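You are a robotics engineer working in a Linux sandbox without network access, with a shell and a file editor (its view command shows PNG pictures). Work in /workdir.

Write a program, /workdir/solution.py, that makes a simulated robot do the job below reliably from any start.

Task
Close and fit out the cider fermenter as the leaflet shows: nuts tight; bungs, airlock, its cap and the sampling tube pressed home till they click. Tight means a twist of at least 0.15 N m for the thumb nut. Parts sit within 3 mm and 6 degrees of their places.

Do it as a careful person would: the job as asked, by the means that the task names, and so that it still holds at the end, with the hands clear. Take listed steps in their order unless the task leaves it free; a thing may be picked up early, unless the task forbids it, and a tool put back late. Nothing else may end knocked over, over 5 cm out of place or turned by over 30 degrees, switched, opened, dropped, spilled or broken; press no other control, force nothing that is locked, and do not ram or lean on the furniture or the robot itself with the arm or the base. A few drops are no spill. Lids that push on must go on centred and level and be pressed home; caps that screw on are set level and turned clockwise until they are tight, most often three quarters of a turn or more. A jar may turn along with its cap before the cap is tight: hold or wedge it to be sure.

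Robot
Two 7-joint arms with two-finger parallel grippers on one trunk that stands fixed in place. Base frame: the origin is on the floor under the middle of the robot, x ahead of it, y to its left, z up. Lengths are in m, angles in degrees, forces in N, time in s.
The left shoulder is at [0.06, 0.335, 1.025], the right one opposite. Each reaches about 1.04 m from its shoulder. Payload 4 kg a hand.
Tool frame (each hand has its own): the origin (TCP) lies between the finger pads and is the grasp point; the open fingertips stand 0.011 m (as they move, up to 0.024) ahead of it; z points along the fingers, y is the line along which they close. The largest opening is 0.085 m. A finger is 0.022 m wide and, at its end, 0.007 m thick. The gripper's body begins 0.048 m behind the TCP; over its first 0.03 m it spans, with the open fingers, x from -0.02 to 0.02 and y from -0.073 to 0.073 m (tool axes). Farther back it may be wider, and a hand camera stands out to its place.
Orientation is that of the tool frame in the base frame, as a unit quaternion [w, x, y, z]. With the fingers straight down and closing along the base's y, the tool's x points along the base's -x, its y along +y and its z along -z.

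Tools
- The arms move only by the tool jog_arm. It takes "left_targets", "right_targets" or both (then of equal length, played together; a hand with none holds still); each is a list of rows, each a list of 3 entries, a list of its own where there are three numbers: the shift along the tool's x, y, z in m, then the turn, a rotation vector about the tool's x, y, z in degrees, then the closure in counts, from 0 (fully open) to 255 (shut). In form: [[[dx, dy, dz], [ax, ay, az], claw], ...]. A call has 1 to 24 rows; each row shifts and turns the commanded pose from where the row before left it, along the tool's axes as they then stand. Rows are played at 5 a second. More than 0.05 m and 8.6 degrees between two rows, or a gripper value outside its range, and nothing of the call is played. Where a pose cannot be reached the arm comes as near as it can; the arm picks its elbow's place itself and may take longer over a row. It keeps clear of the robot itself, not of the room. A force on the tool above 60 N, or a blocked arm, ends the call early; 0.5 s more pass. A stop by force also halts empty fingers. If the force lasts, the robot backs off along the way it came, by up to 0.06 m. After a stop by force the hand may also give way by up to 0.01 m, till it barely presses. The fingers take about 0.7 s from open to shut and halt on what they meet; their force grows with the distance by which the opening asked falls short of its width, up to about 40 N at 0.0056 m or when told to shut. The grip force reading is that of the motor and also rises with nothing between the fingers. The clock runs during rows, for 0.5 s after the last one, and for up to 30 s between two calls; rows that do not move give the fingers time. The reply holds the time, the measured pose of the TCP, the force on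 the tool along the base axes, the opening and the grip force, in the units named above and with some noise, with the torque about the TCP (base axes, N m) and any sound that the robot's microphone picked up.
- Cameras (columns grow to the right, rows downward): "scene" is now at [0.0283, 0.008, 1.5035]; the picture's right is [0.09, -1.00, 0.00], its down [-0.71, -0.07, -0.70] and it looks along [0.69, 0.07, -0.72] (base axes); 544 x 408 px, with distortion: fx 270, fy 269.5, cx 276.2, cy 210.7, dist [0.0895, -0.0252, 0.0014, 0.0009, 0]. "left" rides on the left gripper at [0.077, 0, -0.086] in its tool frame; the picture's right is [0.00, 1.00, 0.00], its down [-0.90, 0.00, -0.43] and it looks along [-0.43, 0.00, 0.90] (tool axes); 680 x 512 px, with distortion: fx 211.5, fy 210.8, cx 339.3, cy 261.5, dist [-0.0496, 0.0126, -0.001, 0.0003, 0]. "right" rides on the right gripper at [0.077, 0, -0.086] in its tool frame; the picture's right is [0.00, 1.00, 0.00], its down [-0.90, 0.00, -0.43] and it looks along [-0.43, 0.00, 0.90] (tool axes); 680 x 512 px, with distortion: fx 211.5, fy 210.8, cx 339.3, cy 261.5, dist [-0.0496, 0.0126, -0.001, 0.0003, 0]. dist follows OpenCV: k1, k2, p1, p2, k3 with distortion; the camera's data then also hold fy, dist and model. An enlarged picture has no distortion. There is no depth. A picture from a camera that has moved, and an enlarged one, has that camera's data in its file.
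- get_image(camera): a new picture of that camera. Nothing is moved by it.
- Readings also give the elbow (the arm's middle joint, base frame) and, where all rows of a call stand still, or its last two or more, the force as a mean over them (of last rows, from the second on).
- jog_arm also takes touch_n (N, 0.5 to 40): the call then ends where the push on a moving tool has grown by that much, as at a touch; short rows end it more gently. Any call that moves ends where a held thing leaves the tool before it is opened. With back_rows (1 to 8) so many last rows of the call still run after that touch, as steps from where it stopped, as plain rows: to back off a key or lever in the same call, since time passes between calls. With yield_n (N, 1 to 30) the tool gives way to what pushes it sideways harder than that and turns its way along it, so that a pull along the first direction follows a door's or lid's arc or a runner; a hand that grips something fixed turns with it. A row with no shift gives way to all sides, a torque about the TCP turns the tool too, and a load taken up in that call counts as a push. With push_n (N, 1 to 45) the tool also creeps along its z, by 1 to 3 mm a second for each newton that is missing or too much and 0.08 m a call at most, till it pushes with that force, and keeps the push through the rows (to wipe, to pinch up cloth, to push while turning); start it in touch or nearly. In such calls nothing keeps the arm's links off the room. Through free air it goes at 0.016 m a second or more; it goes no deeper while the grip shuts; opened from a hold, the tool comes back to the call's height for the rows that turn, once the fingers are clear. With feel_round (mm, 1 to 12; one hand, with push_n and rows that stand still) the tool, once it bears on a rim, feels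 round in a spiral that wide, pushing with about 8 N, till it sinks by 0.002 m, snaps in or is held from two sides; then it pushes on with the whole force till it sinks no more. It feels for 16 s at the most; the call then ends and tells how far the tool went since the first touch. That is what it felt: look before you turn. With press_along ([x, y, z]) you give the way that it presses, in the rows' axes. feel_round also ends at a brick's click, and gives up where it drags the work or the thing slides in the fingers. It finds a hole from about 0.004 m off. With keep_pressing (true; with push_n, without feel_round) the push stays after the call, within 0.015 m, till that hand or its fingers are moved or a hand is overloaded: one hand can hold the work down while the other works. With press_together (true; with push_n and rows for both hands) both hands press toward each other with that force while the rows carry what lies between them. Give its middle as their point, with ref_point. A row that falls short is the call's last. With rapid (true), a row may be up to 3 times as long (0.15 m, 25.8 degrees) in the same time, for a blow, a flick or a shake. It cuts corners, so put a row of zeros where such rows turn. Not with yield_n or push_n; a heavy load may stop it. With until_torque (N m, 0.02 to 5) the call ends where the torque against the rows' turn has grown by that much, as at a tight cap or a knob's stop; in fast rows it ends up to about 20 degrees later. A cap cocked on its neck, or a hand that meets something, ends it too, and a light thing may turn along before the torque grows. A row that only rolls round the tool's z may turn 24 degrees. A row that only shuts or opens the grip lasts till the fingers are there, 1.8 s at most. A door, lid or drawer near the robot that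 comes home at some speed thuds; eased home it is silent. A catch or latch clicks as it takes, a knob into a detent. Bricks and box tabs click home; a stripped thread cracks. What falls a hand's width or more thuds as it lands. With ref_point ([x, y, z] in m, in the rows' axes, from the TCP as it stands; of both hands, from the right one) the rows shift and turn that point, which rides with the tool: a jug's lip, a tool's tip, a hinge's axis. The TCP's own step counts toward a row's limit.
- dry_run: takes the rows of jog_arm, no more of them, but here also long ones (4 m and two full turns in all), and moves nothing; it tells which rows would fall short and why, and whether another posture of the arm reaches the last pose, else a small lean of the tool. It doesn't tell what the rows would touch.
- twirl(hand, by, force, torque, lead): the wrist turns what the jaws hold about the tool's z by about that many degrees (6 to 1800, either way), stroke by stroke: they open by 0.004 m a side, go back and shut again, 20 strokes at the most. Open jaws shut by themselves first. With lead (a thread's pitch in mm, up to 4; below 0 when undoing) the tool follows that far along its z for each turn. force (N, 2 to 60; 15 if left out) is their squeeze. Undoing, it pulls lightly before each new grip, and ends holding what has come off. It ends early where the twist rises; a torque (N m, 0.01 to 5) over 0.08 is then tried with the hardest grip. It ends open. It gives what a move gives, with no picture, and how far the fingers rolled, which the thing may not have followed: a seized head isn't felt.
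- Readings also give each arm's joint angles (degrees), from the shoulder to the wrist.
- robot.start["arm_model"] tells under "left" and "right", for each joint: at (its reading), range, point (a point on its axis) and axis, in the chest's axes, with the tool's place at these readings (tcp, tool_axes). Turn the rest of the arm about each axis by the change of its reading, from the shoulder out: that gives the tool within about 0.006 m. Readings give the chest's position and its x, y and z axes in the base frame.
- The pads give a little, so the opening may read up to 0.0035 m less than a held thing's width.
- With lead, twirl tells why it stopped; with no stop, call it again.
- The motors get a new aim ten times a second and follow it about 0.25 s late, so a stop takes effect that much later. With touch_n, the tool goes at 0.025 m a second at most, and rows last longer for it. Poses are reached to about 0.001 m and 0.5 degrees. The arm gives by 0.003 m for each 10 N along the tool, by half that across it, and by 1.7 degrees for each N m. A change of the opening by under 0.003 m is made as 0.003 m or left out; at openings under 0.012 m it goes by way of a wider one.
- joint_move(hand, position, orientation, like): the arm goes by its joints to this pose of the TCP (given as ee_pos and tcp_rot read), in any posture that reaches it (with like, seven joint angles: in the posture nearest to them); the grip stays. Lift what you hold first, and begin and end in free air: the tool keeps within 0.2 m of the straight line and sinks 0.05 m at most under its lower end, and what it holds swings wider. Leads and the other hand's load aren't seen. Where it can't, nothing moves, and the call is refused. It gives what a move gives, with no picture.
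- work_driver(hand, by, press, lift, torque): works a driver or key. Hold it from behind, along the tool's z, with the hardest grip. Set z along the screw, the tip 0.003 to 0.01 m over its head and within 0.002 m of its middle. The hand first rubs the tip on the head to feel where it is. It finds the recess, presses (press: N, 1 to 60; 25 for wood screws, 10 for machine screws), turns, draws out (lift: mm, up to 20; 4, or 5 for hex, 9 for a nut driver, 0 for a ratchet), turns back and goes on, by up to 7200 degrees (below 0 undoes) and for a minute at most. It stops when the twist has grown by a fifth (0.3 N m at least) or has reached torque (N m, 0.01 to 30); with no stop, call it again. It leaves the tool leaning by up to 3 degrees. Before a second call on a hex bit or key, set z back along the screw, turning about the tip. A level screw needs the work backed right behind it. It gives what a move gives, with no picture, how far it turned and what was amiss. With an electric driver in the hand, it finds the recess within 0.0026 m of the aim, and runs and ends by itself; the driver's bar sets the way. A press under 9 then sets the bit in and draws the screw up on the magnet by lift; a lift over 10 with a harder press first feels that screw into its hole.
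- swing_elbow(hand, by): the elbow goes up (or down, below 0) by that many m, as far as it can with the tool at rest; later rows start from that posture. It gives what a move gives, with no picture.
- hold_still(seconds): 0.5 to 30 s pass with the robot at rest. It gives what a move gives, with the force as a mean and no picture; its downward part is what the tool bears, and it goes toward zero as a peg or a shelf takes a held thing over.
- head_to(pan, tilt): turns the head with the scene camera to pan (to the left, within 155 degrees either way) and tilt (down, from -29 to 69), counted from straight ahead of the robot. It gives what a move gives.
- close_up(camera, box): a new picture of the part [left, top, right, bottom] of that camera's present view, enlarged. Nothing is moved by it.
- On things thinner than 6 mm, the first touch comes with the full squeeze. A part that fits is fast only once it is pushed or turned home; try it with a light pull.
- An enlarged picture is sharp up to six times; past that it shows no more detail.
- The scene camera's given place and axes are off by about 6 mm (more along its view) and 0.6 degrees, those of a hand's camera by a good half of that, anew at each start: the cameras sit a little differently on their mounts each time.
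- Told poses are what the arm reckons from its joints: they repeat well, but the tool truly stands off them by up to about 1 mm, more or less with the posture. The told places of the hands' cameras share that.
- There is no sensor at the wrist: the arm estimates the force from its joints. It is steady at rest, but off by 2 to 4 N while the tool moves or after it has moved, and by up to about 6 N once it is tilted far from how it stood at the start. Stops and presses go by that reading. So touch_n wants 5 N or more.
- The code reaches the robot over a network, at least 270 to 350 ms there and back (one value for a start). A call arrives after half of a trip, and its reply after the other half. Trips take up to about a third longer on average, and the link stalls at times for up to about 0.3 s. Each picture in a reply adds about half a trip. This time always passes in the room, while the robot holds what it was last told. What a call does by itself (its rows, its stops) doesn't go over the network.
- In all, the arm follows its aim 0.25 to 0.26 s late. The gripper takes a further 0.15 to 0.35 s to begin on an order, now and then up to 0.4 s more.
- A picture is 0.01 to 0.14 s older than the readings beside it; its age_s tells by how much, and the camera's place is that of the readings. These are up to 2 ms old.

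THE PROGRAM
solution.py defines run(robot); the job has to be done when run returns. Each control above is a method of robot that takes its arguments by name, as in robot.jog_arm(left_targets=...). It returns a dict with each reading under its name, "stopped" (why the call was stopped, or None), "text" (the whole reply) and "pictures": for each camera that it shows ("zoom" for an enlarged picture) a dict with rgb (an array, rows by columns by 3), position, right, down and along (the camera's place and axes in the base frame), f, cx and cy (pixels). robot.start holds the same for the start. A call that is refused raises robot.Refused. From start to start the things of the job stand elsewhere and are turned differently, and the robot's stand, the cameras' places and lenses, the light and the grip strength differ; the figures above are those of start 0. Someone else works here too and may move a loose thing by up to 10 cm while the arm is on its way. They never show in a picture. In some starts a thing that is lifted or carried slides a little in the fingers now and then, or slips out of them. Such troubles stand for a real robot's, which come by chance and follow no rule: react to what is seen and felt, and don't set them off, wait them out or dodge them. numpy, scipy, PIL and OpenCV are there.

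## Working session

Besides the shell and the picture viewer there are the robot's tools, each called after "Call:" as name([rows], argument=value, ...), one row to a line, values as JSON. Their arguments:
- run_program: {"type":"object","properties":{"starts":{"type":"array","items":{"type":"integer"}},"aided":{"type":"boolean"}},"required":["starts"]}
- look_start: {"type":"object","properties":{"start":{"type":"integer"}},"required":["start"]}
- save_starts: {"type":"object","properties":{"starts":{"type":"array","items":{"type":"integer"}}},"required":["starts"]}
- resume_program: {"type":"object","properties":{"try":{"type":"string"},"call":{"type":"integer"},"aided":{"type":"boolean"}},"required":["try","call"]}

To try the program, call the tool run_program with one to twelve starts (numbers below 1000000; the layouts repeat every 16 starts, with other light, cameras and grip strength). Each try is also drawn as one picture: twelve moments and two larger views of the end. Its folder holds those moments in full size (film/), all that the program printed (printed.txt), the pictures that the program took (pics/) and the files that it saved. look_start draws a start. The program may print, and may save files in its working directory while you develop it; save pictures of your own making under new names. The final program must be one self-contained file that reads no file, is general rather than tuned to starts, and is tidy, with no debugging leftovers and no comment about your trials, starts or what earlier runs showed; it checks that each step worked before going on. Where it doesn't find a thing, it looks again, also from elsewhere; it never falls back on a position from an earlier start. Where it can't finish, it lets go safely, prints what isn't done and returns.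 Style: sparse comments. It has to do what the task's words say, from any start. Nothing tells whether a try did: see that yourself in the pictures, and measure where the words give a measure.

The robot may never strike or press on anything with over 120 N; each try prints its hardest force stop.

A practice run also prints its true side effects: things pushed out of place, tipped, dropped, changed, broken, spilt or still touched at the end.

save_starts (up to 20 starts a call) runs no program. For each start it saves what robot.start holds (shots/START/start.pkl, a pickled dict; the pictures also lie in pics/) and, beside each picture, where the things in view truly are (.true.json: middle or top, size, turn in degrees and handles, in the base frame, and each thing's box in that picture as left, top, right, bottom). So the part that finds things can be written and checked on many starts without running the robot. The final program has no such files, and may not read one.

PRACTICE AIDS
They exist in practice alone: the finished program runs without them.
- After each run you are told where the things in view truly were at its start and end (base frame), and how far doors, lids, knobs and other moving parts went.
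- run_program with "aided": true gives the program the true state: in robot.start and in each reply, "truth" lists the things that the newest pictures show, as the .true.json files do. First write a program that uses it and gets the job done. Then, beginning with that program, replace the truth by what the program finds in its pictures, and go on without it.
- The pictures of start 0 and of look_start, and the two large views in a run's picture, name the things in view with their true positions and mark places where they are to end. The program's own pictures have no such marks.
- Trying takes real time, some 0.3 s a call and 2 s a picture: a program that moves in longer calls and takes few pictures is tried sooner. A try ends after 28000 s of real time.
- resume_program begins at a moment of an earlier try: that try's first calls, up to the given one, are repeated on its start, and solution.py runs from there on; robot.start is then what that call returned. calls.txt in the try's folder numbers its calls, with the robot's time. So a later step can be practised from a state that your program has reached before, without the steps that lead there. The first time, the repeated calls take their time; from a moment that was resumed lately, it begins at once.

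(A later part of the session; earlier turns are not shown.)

View /tmp/m.png

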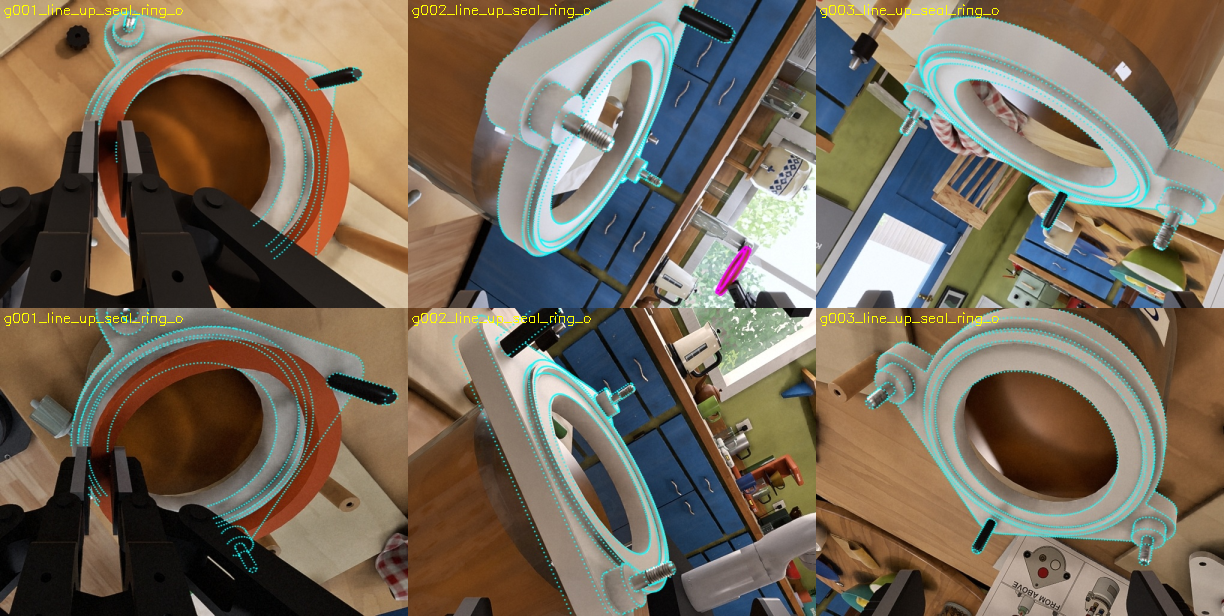

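```bash
cd /workdir; ls; wc -l src/*
```

```text
all_search.sh
build.sh
dev.py
mont.py
off.py
pics
runs
shots
solution.py
src
start0
sv
t_cal.py
t_clut.py
t_col.py
t_col2.py
t_crop.py
t_dbg.py
t_geo.py
t_geo2.py
t_geo3.py
t_geo4.py
t_geo5.py
t_grip.py
t_jar.py
t_kin.py
t_mock.py
t_mock2.py
t_plan.py
t_prof.py
t_search.py
t_spot.py
   171 src/a_base.py
   216 src/b_shapes.py
   108 src/c_parts.py
   268 src/d_fit.py
   126 src/e_find.py
   159 src/f_rig.py
   151 src/g_paths.py
   107 src/h_grips.py
   264 src/i_eyes.py
   198 src/j_hands.py
    78 src/k_job.py
    36 src/x_dev.py
    42 src/x_geo.py
    25 src/x_log.py
    61 src/x_rig0.py
    14 src/x_survey.py
    11 src/x_t1.py
  2035 total
```

```bash
cd /workdir; cat src/a_base.py src/b_shapes.py src/c_parts.py
```

```text
"""Closes and fits out the cider fermenter in the order of its leaflet."""
import numpy as np
import cv2
from scipy import ndimage
from scipy.spatial import cKDTree
from scipy.spatial.distance import cdist
from scipy.spatial.transform import Rotation

UP = np.array([0.0, 0.0, 1.0])
HANDS = ("left", "right")
SIDE = {"left": 1.0, "right": -1.0}
OTHER = {"left": "right", "right": "left"}
MAX_GAP = 0.085
CAMERA_AT = np.array([0.077, 0.0, -0.086])
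CAMERA_AXES = np.array([[0, -0.9023, -0.431], [1, 0, 0], [0, -0.431, 0.9023]])


class Trouble(Exception):
    """A step did not work out."""


# ---------------------------------------------------------------- geometry

def unit(v):
    v = np.asarray(v, float)
    return v / np.maximum(np.linalg.norm(v, axis=-1, keepdims=True), 1e-12)


def norm(v):
    return np.linalg.norm(v, axis=-1)


def rot(axis, degrees):
    return Rotation.from_rotvec(unit(axis) * np.radians(degrees)[..., None]).as_matrix()


def rotvec(R):
    return Rotation.from_matrix(R).as_rotvec()


def pose(R=np.eye(3), p=(0, 0, 0)):
    T = np.zeros(np.broadcast_shapes(np.shape(R)[:-2], np.shape(p)[:-1]) + (4, 4))
    T[..., :3, :3], T[..., :3, 3], T[..., 3, 3] = R, p, 1
    return T


def inv(T):
    return np.linalg.inv(T)


def apply(T, points):
    """Points carried by one pose, or by each of many."""
    shift = T[..., None, :3, 3] if np.ndim(points) > 1 else T[..., :3, 3]
    return np.asarray(points) @ np.swapaxes(T[..., :3, :3], -1, -2) + shift


def shifted(T, by):
    T = T.copy()
    T[..., :3, 3] += by
    return T


def turned(T, R, about):
    return pose(R, about - R @ about) @ T


def angle(a, b):
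    return np.degrees(np.arccos(np.clip(np.sum(unit(a) * unit(b), -1), -1, 1)))


def align(a, b):
    """The least rotation that takes direction a to direction b."""
    axis = np.cross(unit(a), unit(b))
    if norm(axis) < 1e-8:
        axis = np.cross(a, [0.6, 0.8, 0.01])
    return rot(axis, angle(a, b))


def heading(degrees):
    a = np.radians(degrees)
    return np.stack([np.cos(a), np.sin(a), np.zeros_like(a)], -1)


def azimuth(v):
    return np.degrees(np.arctan2(v[..., 1], v[..., 0]))


def tool_axes(towards, tilt):
    """Fingers tilted from straight down towards an azimuth, the camera on that side."""
    return rot(UP, towards) @ rot([0, 1, 0], -tilt) @ np.diag([1.0, -1.0, -1.0])


def between(A, B, s):
    turn = Rotation.from_rotvec(s * rotvec(A[:3, :3].T @ B[:3, :3])).as_matrix()
    return pose(A[:3, :3] @ turn, A[:3, 3] + s * (B[:3, 3] - A[:3, 3]))


# ---------------------------------------------------------------- arms

def spin(axis, a):
    R = np.zeros(np.shape(a) + (3, 3))
    i, j = (axis + 1) % 3, (axis + 2) % 3
    R[..., axis, axis] = 1
    R[..., i, i] = R[..., j, j] = np.cos(a)
    R[..., j, i], R[..., i, j] = np.sin(a), -np.sin(a)
    return R


class Arm:
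    """An ideal shoulder-elbow-wrist chain: enough to judge reach and to choose postures."""

    SWIVELS = np.radians(np.arange(-75, 76, 15.0))

    def __init__(self, hand, start):
        model = start["arm_model"][hand]
        points = np.array(model["point"])
        self.side = SIDE[hand]
        self.shoulder = np.array(start["chest position"]) + [*points[0, :2], points[1, 2]]
        self.upper, self.fore = norm(points[3] - points[1]), norm(points[5] - points[3])
        self.tool = norm(np.array(model["tcp"]) - points[5])
        self.limits = np.array(model["range"])
        self.signs = np.array([-self.side, 1, self.side, 1, self.side, 1, self.side])

    def forward(self, joints):
        """Tool poses, elbows and wrists."""
        q = (np.radians(joints) * self.signs).T
        R = spin(2, q[0]) @ spin(1, q[1])
        elbow = self.shoulder + self.upper * R[..., 2]
        R = R @ spin(2, q[2]) @ spin(1, q[3])
        wrist = elbow + self.fore * R[..., 2]
        R = R @ spin(2, q[4]) @ spin(1, q[5]) @ spin(2, q[6] + np.pi)
        return pose(R, wrist + self.tool * R[..., 2]), elbow, wrist

    def slack(self, T):
        """How much farther the arm could stretch at these poses."""
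        wrist = T[..., :3, 3] - self.tool * T[..., :3, 2]
        return self.upper + self.fore - norm(wrist - self.shoulder)

    def solve(self, T, near=None):
        """Best joint angles for each pose, and their cost (infinite if out of reach)."""
        T = np.reshape(T, (-1, 1, 4, 4))
        wrist = T[..., :3, 3] - self.tool * T[..., :3, 2] - self.shoulder
        span = norm(wrist)[..., None]
        d = wrist / span
        reach = np.minimum(span, self.upper + self.fore - 1e-4)
        along = (self.upper ** 2 - self.fore ** 2 + reach ** 2) / (2 * reach)
        high = unit(UP - d * d[..., 2:])
        swivel = self.SWIVELS[None, :, None]
        out = np.cos(swivel) * high + np.sin(swivel) * self.side * np.cross(high, d)
        elbow = along * d + np.sqrt(np.maximum(self.upper ** 2 - along ** 2, 0)) * out
        u, f = unit(elbow), unit(reach * d - elbow)
        q1, q2 = np.arctan2(u[..., 1], u[..., 0]), np.arccos(u[..., 2])
        R = spin(2, q1) @ spin(1, q2)
        f = np.einsum("...ji,...j->...i", R, f)
        q3, q4 = np.arctan2(f[..., 1], f[..., 0]), np.arccos(np.clip(f[..., 2], -1, 1))
        W = np.swapaxes(R @ spin(2, q3) @ spin(1, q4), -1, -2) @ T[..., :3, :3]
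        q5, q6 = np.arctan2(W[..., 1, 2], W[..., 0, 2]), np.arccos(np.clip(W[..., 2, 2], -1, 1))
        q7 = np.arctan2(W[..., 2, 1], -W[..., 2, 0]) - np.pi
        q = np.degrees(np.stack([q1, q2, q3, q4, q5, q6, q7], -1))
        q = np.concatenate([q, q * [1, 1, 1, 1, 1, -1, 1] + [0, 0, 0, 0, 180, 0, 180]], 1)
        q = (q * self.signs + 180) % 360 - 180
        margin = np.minimum(q - self.limits[:, 0], self.limits[:, 1] - q)
        cost = (np.maximum(1 - margin / [40, 20, 40, 15, 40, 15, 40], 0) ** 2).sum(-1) * 2
        cost += np.tile((np.degrees(self.SWIVELS) - 15) / 90, 2) ** 2
        cost += ((q[..., 4] / 180) ** 2 + (q[..., 6] / 180) ** 2) * 0.5
        cost += np.maximum(1 - np.abs(q[..., 5]) / 25, 0) + 0.3 * (q[..., 5] < 0)
        if near is not None:
            cost += np.abs(q - near).max(-1) / 150
        cost[(margin.min(-1) < 1.5) | (span[..., 0] > self.upper + self.fore - 0.001)] = np.inf
        best, rows = cost.argmin(1), np.arange(len(q))
        return q[rows, best], cost[rows, best]


# ---------------------------------------------------------------- shapes (given in mm, kept in m)

class Piece:
    """A solid made from a plane figure."""

    CELL = 0.0002

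    def draw(self, figure):
        self.low = figure.min(0) - 3 * self.CELL
        size = ((figure.max(0) - self.low) / self.CELL).astype(int) + 5
        mask = np.zeros(size[::-1], np.uint8)
        cv2.fillPoly(mask, [np.round((figure - self.low) / self.CELL * 16).astype(np.int32)], 1, shift=4)
        self.mask = ndimage.binary_erosion(mask, iterations=2)

    def within(self, a, b):
        i = np.clip(((b - self.low[1]) / self.CELL + 0.5).astype(int), 0, self.mask.shape[0] - 1)
        j = np.clip(((a - self.low[0]) / self.CELL + 0.5).astype(int), 0, self.mask.shape[1] - 1)
        return self.mask[i, j]

    def crossed(self, points, rays, ends):
        """Which of these stretches of rays pass through the piece."""
        mid = np.sum((self.middle - points) * rays, -1)
        half = np.sqrt(np.maximum(self.radius ** 2 - norm(self.middle - points) ** 2 + mid ** 2, 0))
        slope = np.where(np.abs(rays[:, 2]) < 1e-6, 1e-6, rays[:, 2])
        levels = np.sort((self.heights - points[:, 2:]) / slope[:, None], 1)
        t0 = np.maximum(np.maximum(mid - half, levels[:, 0]), 0.0)
        t1 = np.minimum(np.minimum(mid + half, levels[:, 1]), ends)
        hit = t1 > t0
        if hit.any():
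            t = t0[hit, None] + (t1 - t0)[hit, None] * np.linspace(0.02, 0.98, 26)
            hit[hit] = self.holds(points[hit, None] + t[..., None] * rays[hit, None]).any(1)
        return hit


def along_outline(corners, spacing):
    """Points and directions along a polyline."""
    steps = np.diff(corners, axis=0)
    marks = np.concatenate([[0], np.cumsum(norm(steps))])
    count = max(int(marks[-1] / spacing + 0.5123), 1)
    s = (np.arange(count) + 0.5) / count * marks[-1]
    k = np.searchsorted(marks, s) - 1
    return corners[k] + unit(steps[k]) * (s - marks[k])[:, None], unit(steps[k])


class Round(Piece):
    """A solid of revolution: (radius, height) corners, from its underside outward and up."""

    def __init__(self, profile, colour=None, at=(0, 0), lines=(), quiet=(), plain=False):
        p = self.profile = np.array(profile, float) / 1000
        self.colour, self.at = colour, np.array([*at, 0]) / 1000
        self.heights = np.array([p[:, 1].min(), p[:, 1].max()])
        self.middle = self.at + UP * self.heights.mean()
        self.radius = np.hypot(p[:, 0].max(), np.ptp(self.heights) / 2)
        self.draw(np.where(p == [0, np.inf], [-0.001, 0], p))
        steps = np.roll(p, -1, 0) - p
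        bent = (angle(steps, np.roll(steps, 1, 0)) > 25) & (not plain)
        self.circles = [c for k, c in enumerate(p) if bent[k] and c[0] > 0 and k not in quiet]
        self.circles += [np.array(c) / 1000 for c in lines]
        self.walls = [(a, d) for a, d in zip(p, steps) if d[1] > 0.0012 and a[0] > 0 and not plain]

    def holds(self, P):
        return self.within(np.hypot(P[..., 0] - self.at[0], P[..., 1] - self.at[1]), P[..., 2])

    def edges(self, eye, spacing):
        eye = eye - self.at
        facing, points, tangents = azimuth(eye), [np.zeros((0, 3))], [np.zeros((0, 3))]
        for r, z in self.circles:
            count = max(int(2 * np.pi * r / spacing), 6)
            out = heading(facing + (np.arange(count) + 0.5) * 360 / count)
            points.append(r * out + z * UP)
            tangents.append(np.cross(UP, out))
        for a, d in self.walls:
            c = (a[0] - (a[1] - eye[2]) * d[0] / d[1]) / max(np.hypot(*eye[:2]), 1e-6)
            if abs(c) < 0.95:
                rz = along_outline(np.array([a, a + d]), spacing)[0]
                for out in heading(facing + np.degrees(np.arccos(c)) * np.array([1, -1])):
                    points.append(rz[:, :1] * out + rz[:, 1:] * UP)
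                    tangents.append(np.tile(unit(d[0] * out + d[1] * UP), (len(rz), 1)))
        return np.vstack(points) + self.at, np.vstack(tangents)

    def skin(self, spacing):
        points = []
        for a, b in zip(self.profile, np.roll(self.profile, -1, 0)):
            if max(a[0], b[0]) > 0:
                for r, z in np.linspace(a, b, int(norm(b - a) / spacing) + 1, endpoint=False):
                    count = int(2 * np.pi * r / spacing) + 3
                    points.append(r * heading(np.arange(count) * 360 / count) + z * UP)
        return np.vstack(points) + self.at


class Slab(Piece):
    """An outline between two heights, with a bore in its middle."""

    CELL = 0.0003

    def __init__(self, outline, bottom, top, colour=None, bore=0):
        self.outline, self.colour, self.bore = np.array(outline, float) / 1000, colour, bore / 1000
        self.heights = np.array([bottom, top]) / 1000
        self.middle = np.array([*(self.outline.min(0) + self.outline.max(0)) / 2, self.heights.mean()])
        self.radius = np.hypot(norm(self.outline - self.middle[:2]).max(), np.ptp(self.heights) / 2)
        self.draw(self.outline)

    def holds(self, P):
        level = np.abs(P[..., 2] - self.middle[2]) < np.ptp(self.heights) / 2 - 0.0003
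        return level & self.within(P[..., 0], P[..., 1]) & (norm(P[..., :2]) >= self.bore)

    def edges(self, eye, spacing):
        xy, d = along_outline(np.vstack([self.outline, self.outline[:1]]), spacing)
        points = [np.column_stack([xy, np.full(len(xy), z)]) for z in self.heights]
        return np.vstack(points), np.tile(np.column_stack([d, np.zeros(len(d))]), (2, 1))

    def skin(self, spacing):
        low, high = self.outline.min(0), self.outline.max(0)
        x, y = np.meshgrid(np.arange(low[0], high[0], spacing), np.arange(low[1], high[1], spacing))
        inside = self.within(x, y) & (np.hypot(x, y) >= self.bore)
        face = np.column_stack([x[inside], y[inside], np.full(inside.sum(), self.heights[1])])
        return np.vstack([face, self.edges(UP, spacing)[0]])


class Shape:
    def __init__(self, *pieces):
        self.pieces, self.skins, self.sketches = pieces, {}, {}
        points = self.skin(0.004)
        self.middle = (points.min(0) + points.max(0)) / 2
        self.radius = norm(points - self.middle).max()
        self.height = points[:, 2].max()
        self.round = all(isinstance(p, Round) and not p.at.any() for p in pieces)
        self.hollow = self.round and self.radius > 3 * self.height
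        self.main = max((p for p in pieces if p.colour), key=lambda p: p.mask.shape[1] * p.CELL, default=None)
        self.solid = not self.hollow and any(p.colour != "wood" for p in pieces)

    def skin(self, grain):
        if grain not in self.skins:
            self.skins[grain] = np.vstack([p.skin(grain) for p in self.pieces])
        return self.skins[grain]

    def hides(self, points, eye):
        rays, hidden = unit(eye - points), np.zeros(len(points), bool)
        near = norm(np.cross(self.middle - points, rays)) < self.radius
        if near.any():
            for piece in self.pieces:
                hidden[near] |= piece.crossed(points[near], rays[near], norm(eye - points[near]))
        return hidden

    def edges(self, eye, spacing):
        """Points on the edges that show from the eye, and the edges' directions there."""
        points, tangents = map(np.vstack, zip(*[p.edges(eye, spacing) for p in self.pieces]))
        seen = ~self.hides(points, eye)
        return points[seen], tangents[seen]

    def patches(self, eye, count):
        """Points well inside the coloured faces that show from the eye, and their colours."""
        points, colours = [], []
        for piece in (p for p in self.pieces if p.colour):
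            P = np.random.default_rng(0).permutation(piece.skin(self.radius / 14))[:10 * count]
            P = P[~self.hides(P, eye)]
            rays = unit(eye - P)
            across = unit(np.cross(rays, [0.1, 0.2, 1]))
            for aside in (across, -across, np.cross(rays, across), np.cross(across, rays)):
                inside = piece.crossed(P + 0.0012 * aside - 0.02 * rays, rays, np.full(len(P), 0.03))
                P = np.where(inside[:, None], P, np.nan)
            points.append(P[np.isfinite(P[:, 0])][:count if piece is self.main else count // 2])
            colours += [piece.colour] * len(points[-1])
        return np.vstack(points), np.array(colours)

    def lumps(self, T):
        return [apply(T, p.skin(p.radius / 4)) for p in self.pieces]

    def sketch(self, eye):
        """A few edge points and coloured points, as seen from about that side."""
        R = spin(2, np.arctan2(eye[1], eye[0]) * self.round)
        side = tuple(np.round(unit((eye - self.middle) @ R) * (10 if self.round else 5)))
        if side not in self.sketches:
            eye = self.middle + unit(side) * max(0.35, 3 * self.radius)
            points, tangents = self.edges(eye, self.radius / 20)
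            step = len(points) // 90 + 1
            self.sketches[side] = (points[::step], tangents[::step], *self.patches(eye, 24))
        *vectors, colours = self.sketches[side]
        return (*[v @ R.T for v in vectors], colours)


class Group(Shape):
    """Shapes that stand fast together."""

    def __init__(self, members):
        self.members = members
        super().__init__()

    def skin(self, grain):
        return np.vstack([apply(T, shape.skin(grain)) for shape, T in self.members])

    def hides(self, points, eye):
        return np.any([shape.hides(apply(inv(T), points), apply(inv(T), eye)) for shape, T in self.members], 0)

    def edges(self, eye, spacing):
        found = [(shape.edges(apply(inv(T), eye), spacing), T) for shape, T in self.members]
        points = np.vstack([apply(T, p) for (p, _), T in found])
        seen = ~self.hides(points, eye)
        return points[seen], np.vstack([d @ T[:3, :3].T for (_, d), T in found])[seen]


def arc(centre, radius, first, last, count=9):
    return (np.array(centre) + radius * heading(np.linspace(first, last, count))[:, :2]).tolist()


def rod(radius, bottom, top, **more):
    return Round([(0, bottom), (radius, bottom), (radius, top), (0, top)], **more)


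def eared_disc(radius, ear, stud, pin):
    """The outline of the lid, and of the flange under it."""
    slant, neck = np.degrees(np.arctan2(stud, pin)), np.degrees(np.arcsin(ear / radius))
    return (arc((0, 0), radius, 180 + neck, 360 - neck, 40) + arc((stud, 0), ear, -90, slant)
            + arc((0, pin), ear, slant, 180 - slant) + arc((-stud, 0), ear, 180 - slant, 270))


# ---------------------------------------------------------------- the things of the job

SEAT, LID_LEVEL, STUD_TOP, BOARD = 0.1456, 0.1546, 0.172, 0.010
STUDS = np.array([[-0.083, 0, 0], [0.083, 0, 0]])
LID_PLATE, PORT_TOP, PLUG, BUNG_HEIGHT = 0.008, 0.0185, 0.014, 0.027
PORTS = {"red": (90, 16.5, 11.0), "blue": (210, 14.8, 9.4), "yellow": (330, 13.05, 7.7)}
BOARD_HALF = np.array([0.135, 0.14])
HOLDERS = {"red": (-105, 19, 11.5), "blue": (-53, 17, 9.9), "yellow": (-1, 15.7, 8.2)}
NUTS = ("first nut", "second nut")


def port_at(colour):
    return 0.031 * heading(float(PORTS[colour][0]))


def make_jar():
    flange = Slab(eared_disc(70, 14, 83, 80), 131.8, 145.6, "white", bore=62)
    rim = Round([(48.7, 131.8), (66, 131.8), (66, 148.6), (62.5, 148.6), (60.7, 146.6), (60.7, 145.6), (48.7, 145.6)],
                "white", quiet=(0, 1, 4), lines=[(66, 145.6)])
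    pin = Round([(0, 145.6), (3.86, 145.6), (3.86, 172), (2.5, 175), (0, 175)], "black", (0, 80), quiet=(2,))
    pieces = [flange, rim, pin, rod(64, 0, 130, plain=True)]
    for at in STUDS[:, :2] * 1000:
        stud = [(0, 154.6), (3, 154.6), (3, 170.4), (2, 171.9), (0, 171.9)]
        pieces += [rod(9, 145.6, 154.6, at=at), Round(stud, at=at, quiet=(2,), lines=[(3, 160.9)])]
    return Shape(*pieces)


def make_lid():
    pieces = [Slab(eared_disc(66, 14, 83, 80), 0, 8.1, "white")]
    for colour, (_, outer, inner) in PORTS.items():
        collar = [(inner, 8.1), (outer, 8.1), (outer, 18.5), (inner + 0.8, 18.5), (inner, 17.7)]
        pieces.append(Round(collar, at=port_at(colour)[:2] * 1000, quiet=(0, 3), lines=[(outer, 12.5)]))
    for at, r in (((-83, 0), 3.64), ((83, 0), 3.64), ((0, 80), 4.6)):
        pieces.append(Round([(r, 7), (r + 1, 7), (r + 1, 8.1), (r, 8.1)], at=at, quiet=(0, 1, 2)))
    return Shape(*pieces)


def make_board(*posts):
    corners = BOARD_HALF * [[-1, -1], [1, -1], [1, 1], [-1, 1]] * 1000
    pieces = [Round([(bore, 10), (r, 10), (r, top), (bore, top)], "wood", at, quiet=(0,)) for at, r, bore, top in posts]
    return Shape(Slab(corners, 0, 10, "board"), *pieces)


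def make_bung(colour, head, bore):
    plug = PORTS[colour][2]
    profile = [(bore, 0), (plug - 1.8, 0), (plug, 6), (plug, 14), (head, 14), (head, 26), (head - 1, 27),
               (bore + 1.5, 27), (bore, 25.1)]
    return Shape(Round(profile, colour, quiet=(0,)))


def make_shapes():
    nut = Shape(Round([(3.3, 0), (7, 0), (7, 6), (3.3, 6)], "brass", quiet=(3,)),
                Round([(3.3, 6), (12.9, 6), (12.9, 18), (3.3, 18)], "black", quiet=(0,)))
    body = [(0, 0), (2.4, 0), (4, 2.6), (4, 23), (6.7, 23), (16, 29), (16, 66), (14.5, 66), (14.5, 32), (4, 32),
            (4, 71.2), (2.6, 74), (0, 74)]
    shapes = {
        "jar": make_jar(),
        "lid board": make_board(*[((x, -95), r, bore, 25) for x, r, bore in HOLDERS.values()]),
        "airlock board": make_board(((-95, 0), 11, 4.5, 80), ((-95, 90), 9.6, 2.8, 80), ((-95, -90), 11.5, 4.8, 34)),
        "lid": make_lid(),
        "seal ring": Shape(Round([(50.3, 0), (60.2, 0), (60.2, 8.8), (50.3, 8.8)], "orange")),
        "airlock cap": Shape(Round([(16.4, 0), (19.5, 0), (19.5, 22.6), (18.1, 24), (0, 24), (0, 21), (16.4, 21)], "red")),
        "red bung": make_bung("red", 15, 4.45),
        "blue bung": make_bung("blue", 12.9, 2.4),
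        "yellow bung": make_bung("yellow", 11.3, 3.9),
        "bell": Shape(Round([(8.4, 0), (9.6, 0), (9.6, 34), (0, 34), (0, 31), (8.4, 31)], "green", lines=[(9.6, 31)])),
        "sampling tube": Shape(Round([(0, 0), (2.4, 0), (3.5, 2.5), (3.5, 88), (0, 88)], quiet=(3,)),
                               Round([(0, 88), (8, 88), (8, 107), (5, 110), (0, 110)], "black"),
                               Round([(0, 110), (3.6, 110), (3.6, 114.5), (2.6, 120), (0, 120)])),
        "airlock body": Shape(Round(body, "pale", quiet=(2, 8, 9, 10), lines=[(16, 32)])),
        "thermometer": Shape(rod(2, 0, 96, colour="pale"), rod(5, 96, 104), rod(19, 104, 116, colour="pale")),
    }
    return {**shapes, **{name: nut for name in NUTS}}


class Fitting:
    """Where a part belongs on the one that takes it, how deep it goes in, and where it may be held.

    Bands are (bottom, top, width) or (bottom, top, width, x, y); spares serve only to pass the part to the other hand.
    The fingers stay above the part's level "keep", and let go of it "drop" above its place."""

    def __init__(self, parent, at, entry, keep, bands, spares=(), lean=60, drop=0.0, pressed=False):
        self.parent, self.at, self.entry, self.keep = parent, pose(p=at), entry / 1000, keep / 1000
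        self.bands, self.spares, self.lean, self.drop, self.pressed = list(bands), list(spares), lean, drop / 1000, pressed


def make_fittings():
    collars = [(8.1, 18.5, 2 * PORTS[c][1], *port_at(c)[:2] * 1000) for c in PORTS]
    fittings = {
        "seal ring": Fitting("jar", UP * SEAT, 3, 1.5, [(0, 8.8, 11.2, 0, 54.6)], lean=30, drop=2.5),
        "lid": Fitting("jar", UP * LID_LEVEL, 20.4, 8.1, collars, lean=40),
    }
    for name, stud in zip(NUTS, STUDS):
        fittings[name] = Fitting("jar", stud + UP * (LID_LEVEL + LID_PLATE), 9.4, 0, [(6, 18, 25.8)], [(0, 6, 14)], lean=20)
    for colour, head in (("red", 30), ("blue", 25.8), ("yellow", 22.6)):
        fittings[colour + " bung"] = Fitting("lid", port_at(colour) + UP * (PORT_TOP - PLUG), 14, 14.5, [(14, 26, head)],
                                             [(5, 14, 2 * PORTS[colour][2])], pressed=True)
    stem = [(z, z + 28, 4) for z in (12, 40, 68)]
    fittings.update({
        "airlock body": Fitting("red bung", UP * 0.004, 23, 24, [(29, 50, 32), (45, 66, 32)], [(3, 23, 8)], pressed=True),
        "bell": Fitting("airlock body", UP * 0.043, 23, 21, [(17, 34, 19.2)], [(0, 17, 19.2)], lean=70, drop=3),
        "airlock cap": Fitting("airlock body", UP * 0.058, 8, -5, [(0, 23, 39)], pressed=True),
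        "thermometer": Fitting("blue bung", UP * -0.069, 96, 97, [(104, 116, 38)], stem, lean=70),
        "sampling tube": Fitting("yellow bung", UP * -0.061, 88, 89, [(88, 107, 16)], [(z, z + 28, 7) for z in (30, 58)], pressed=True),
    })
    return fittings
```

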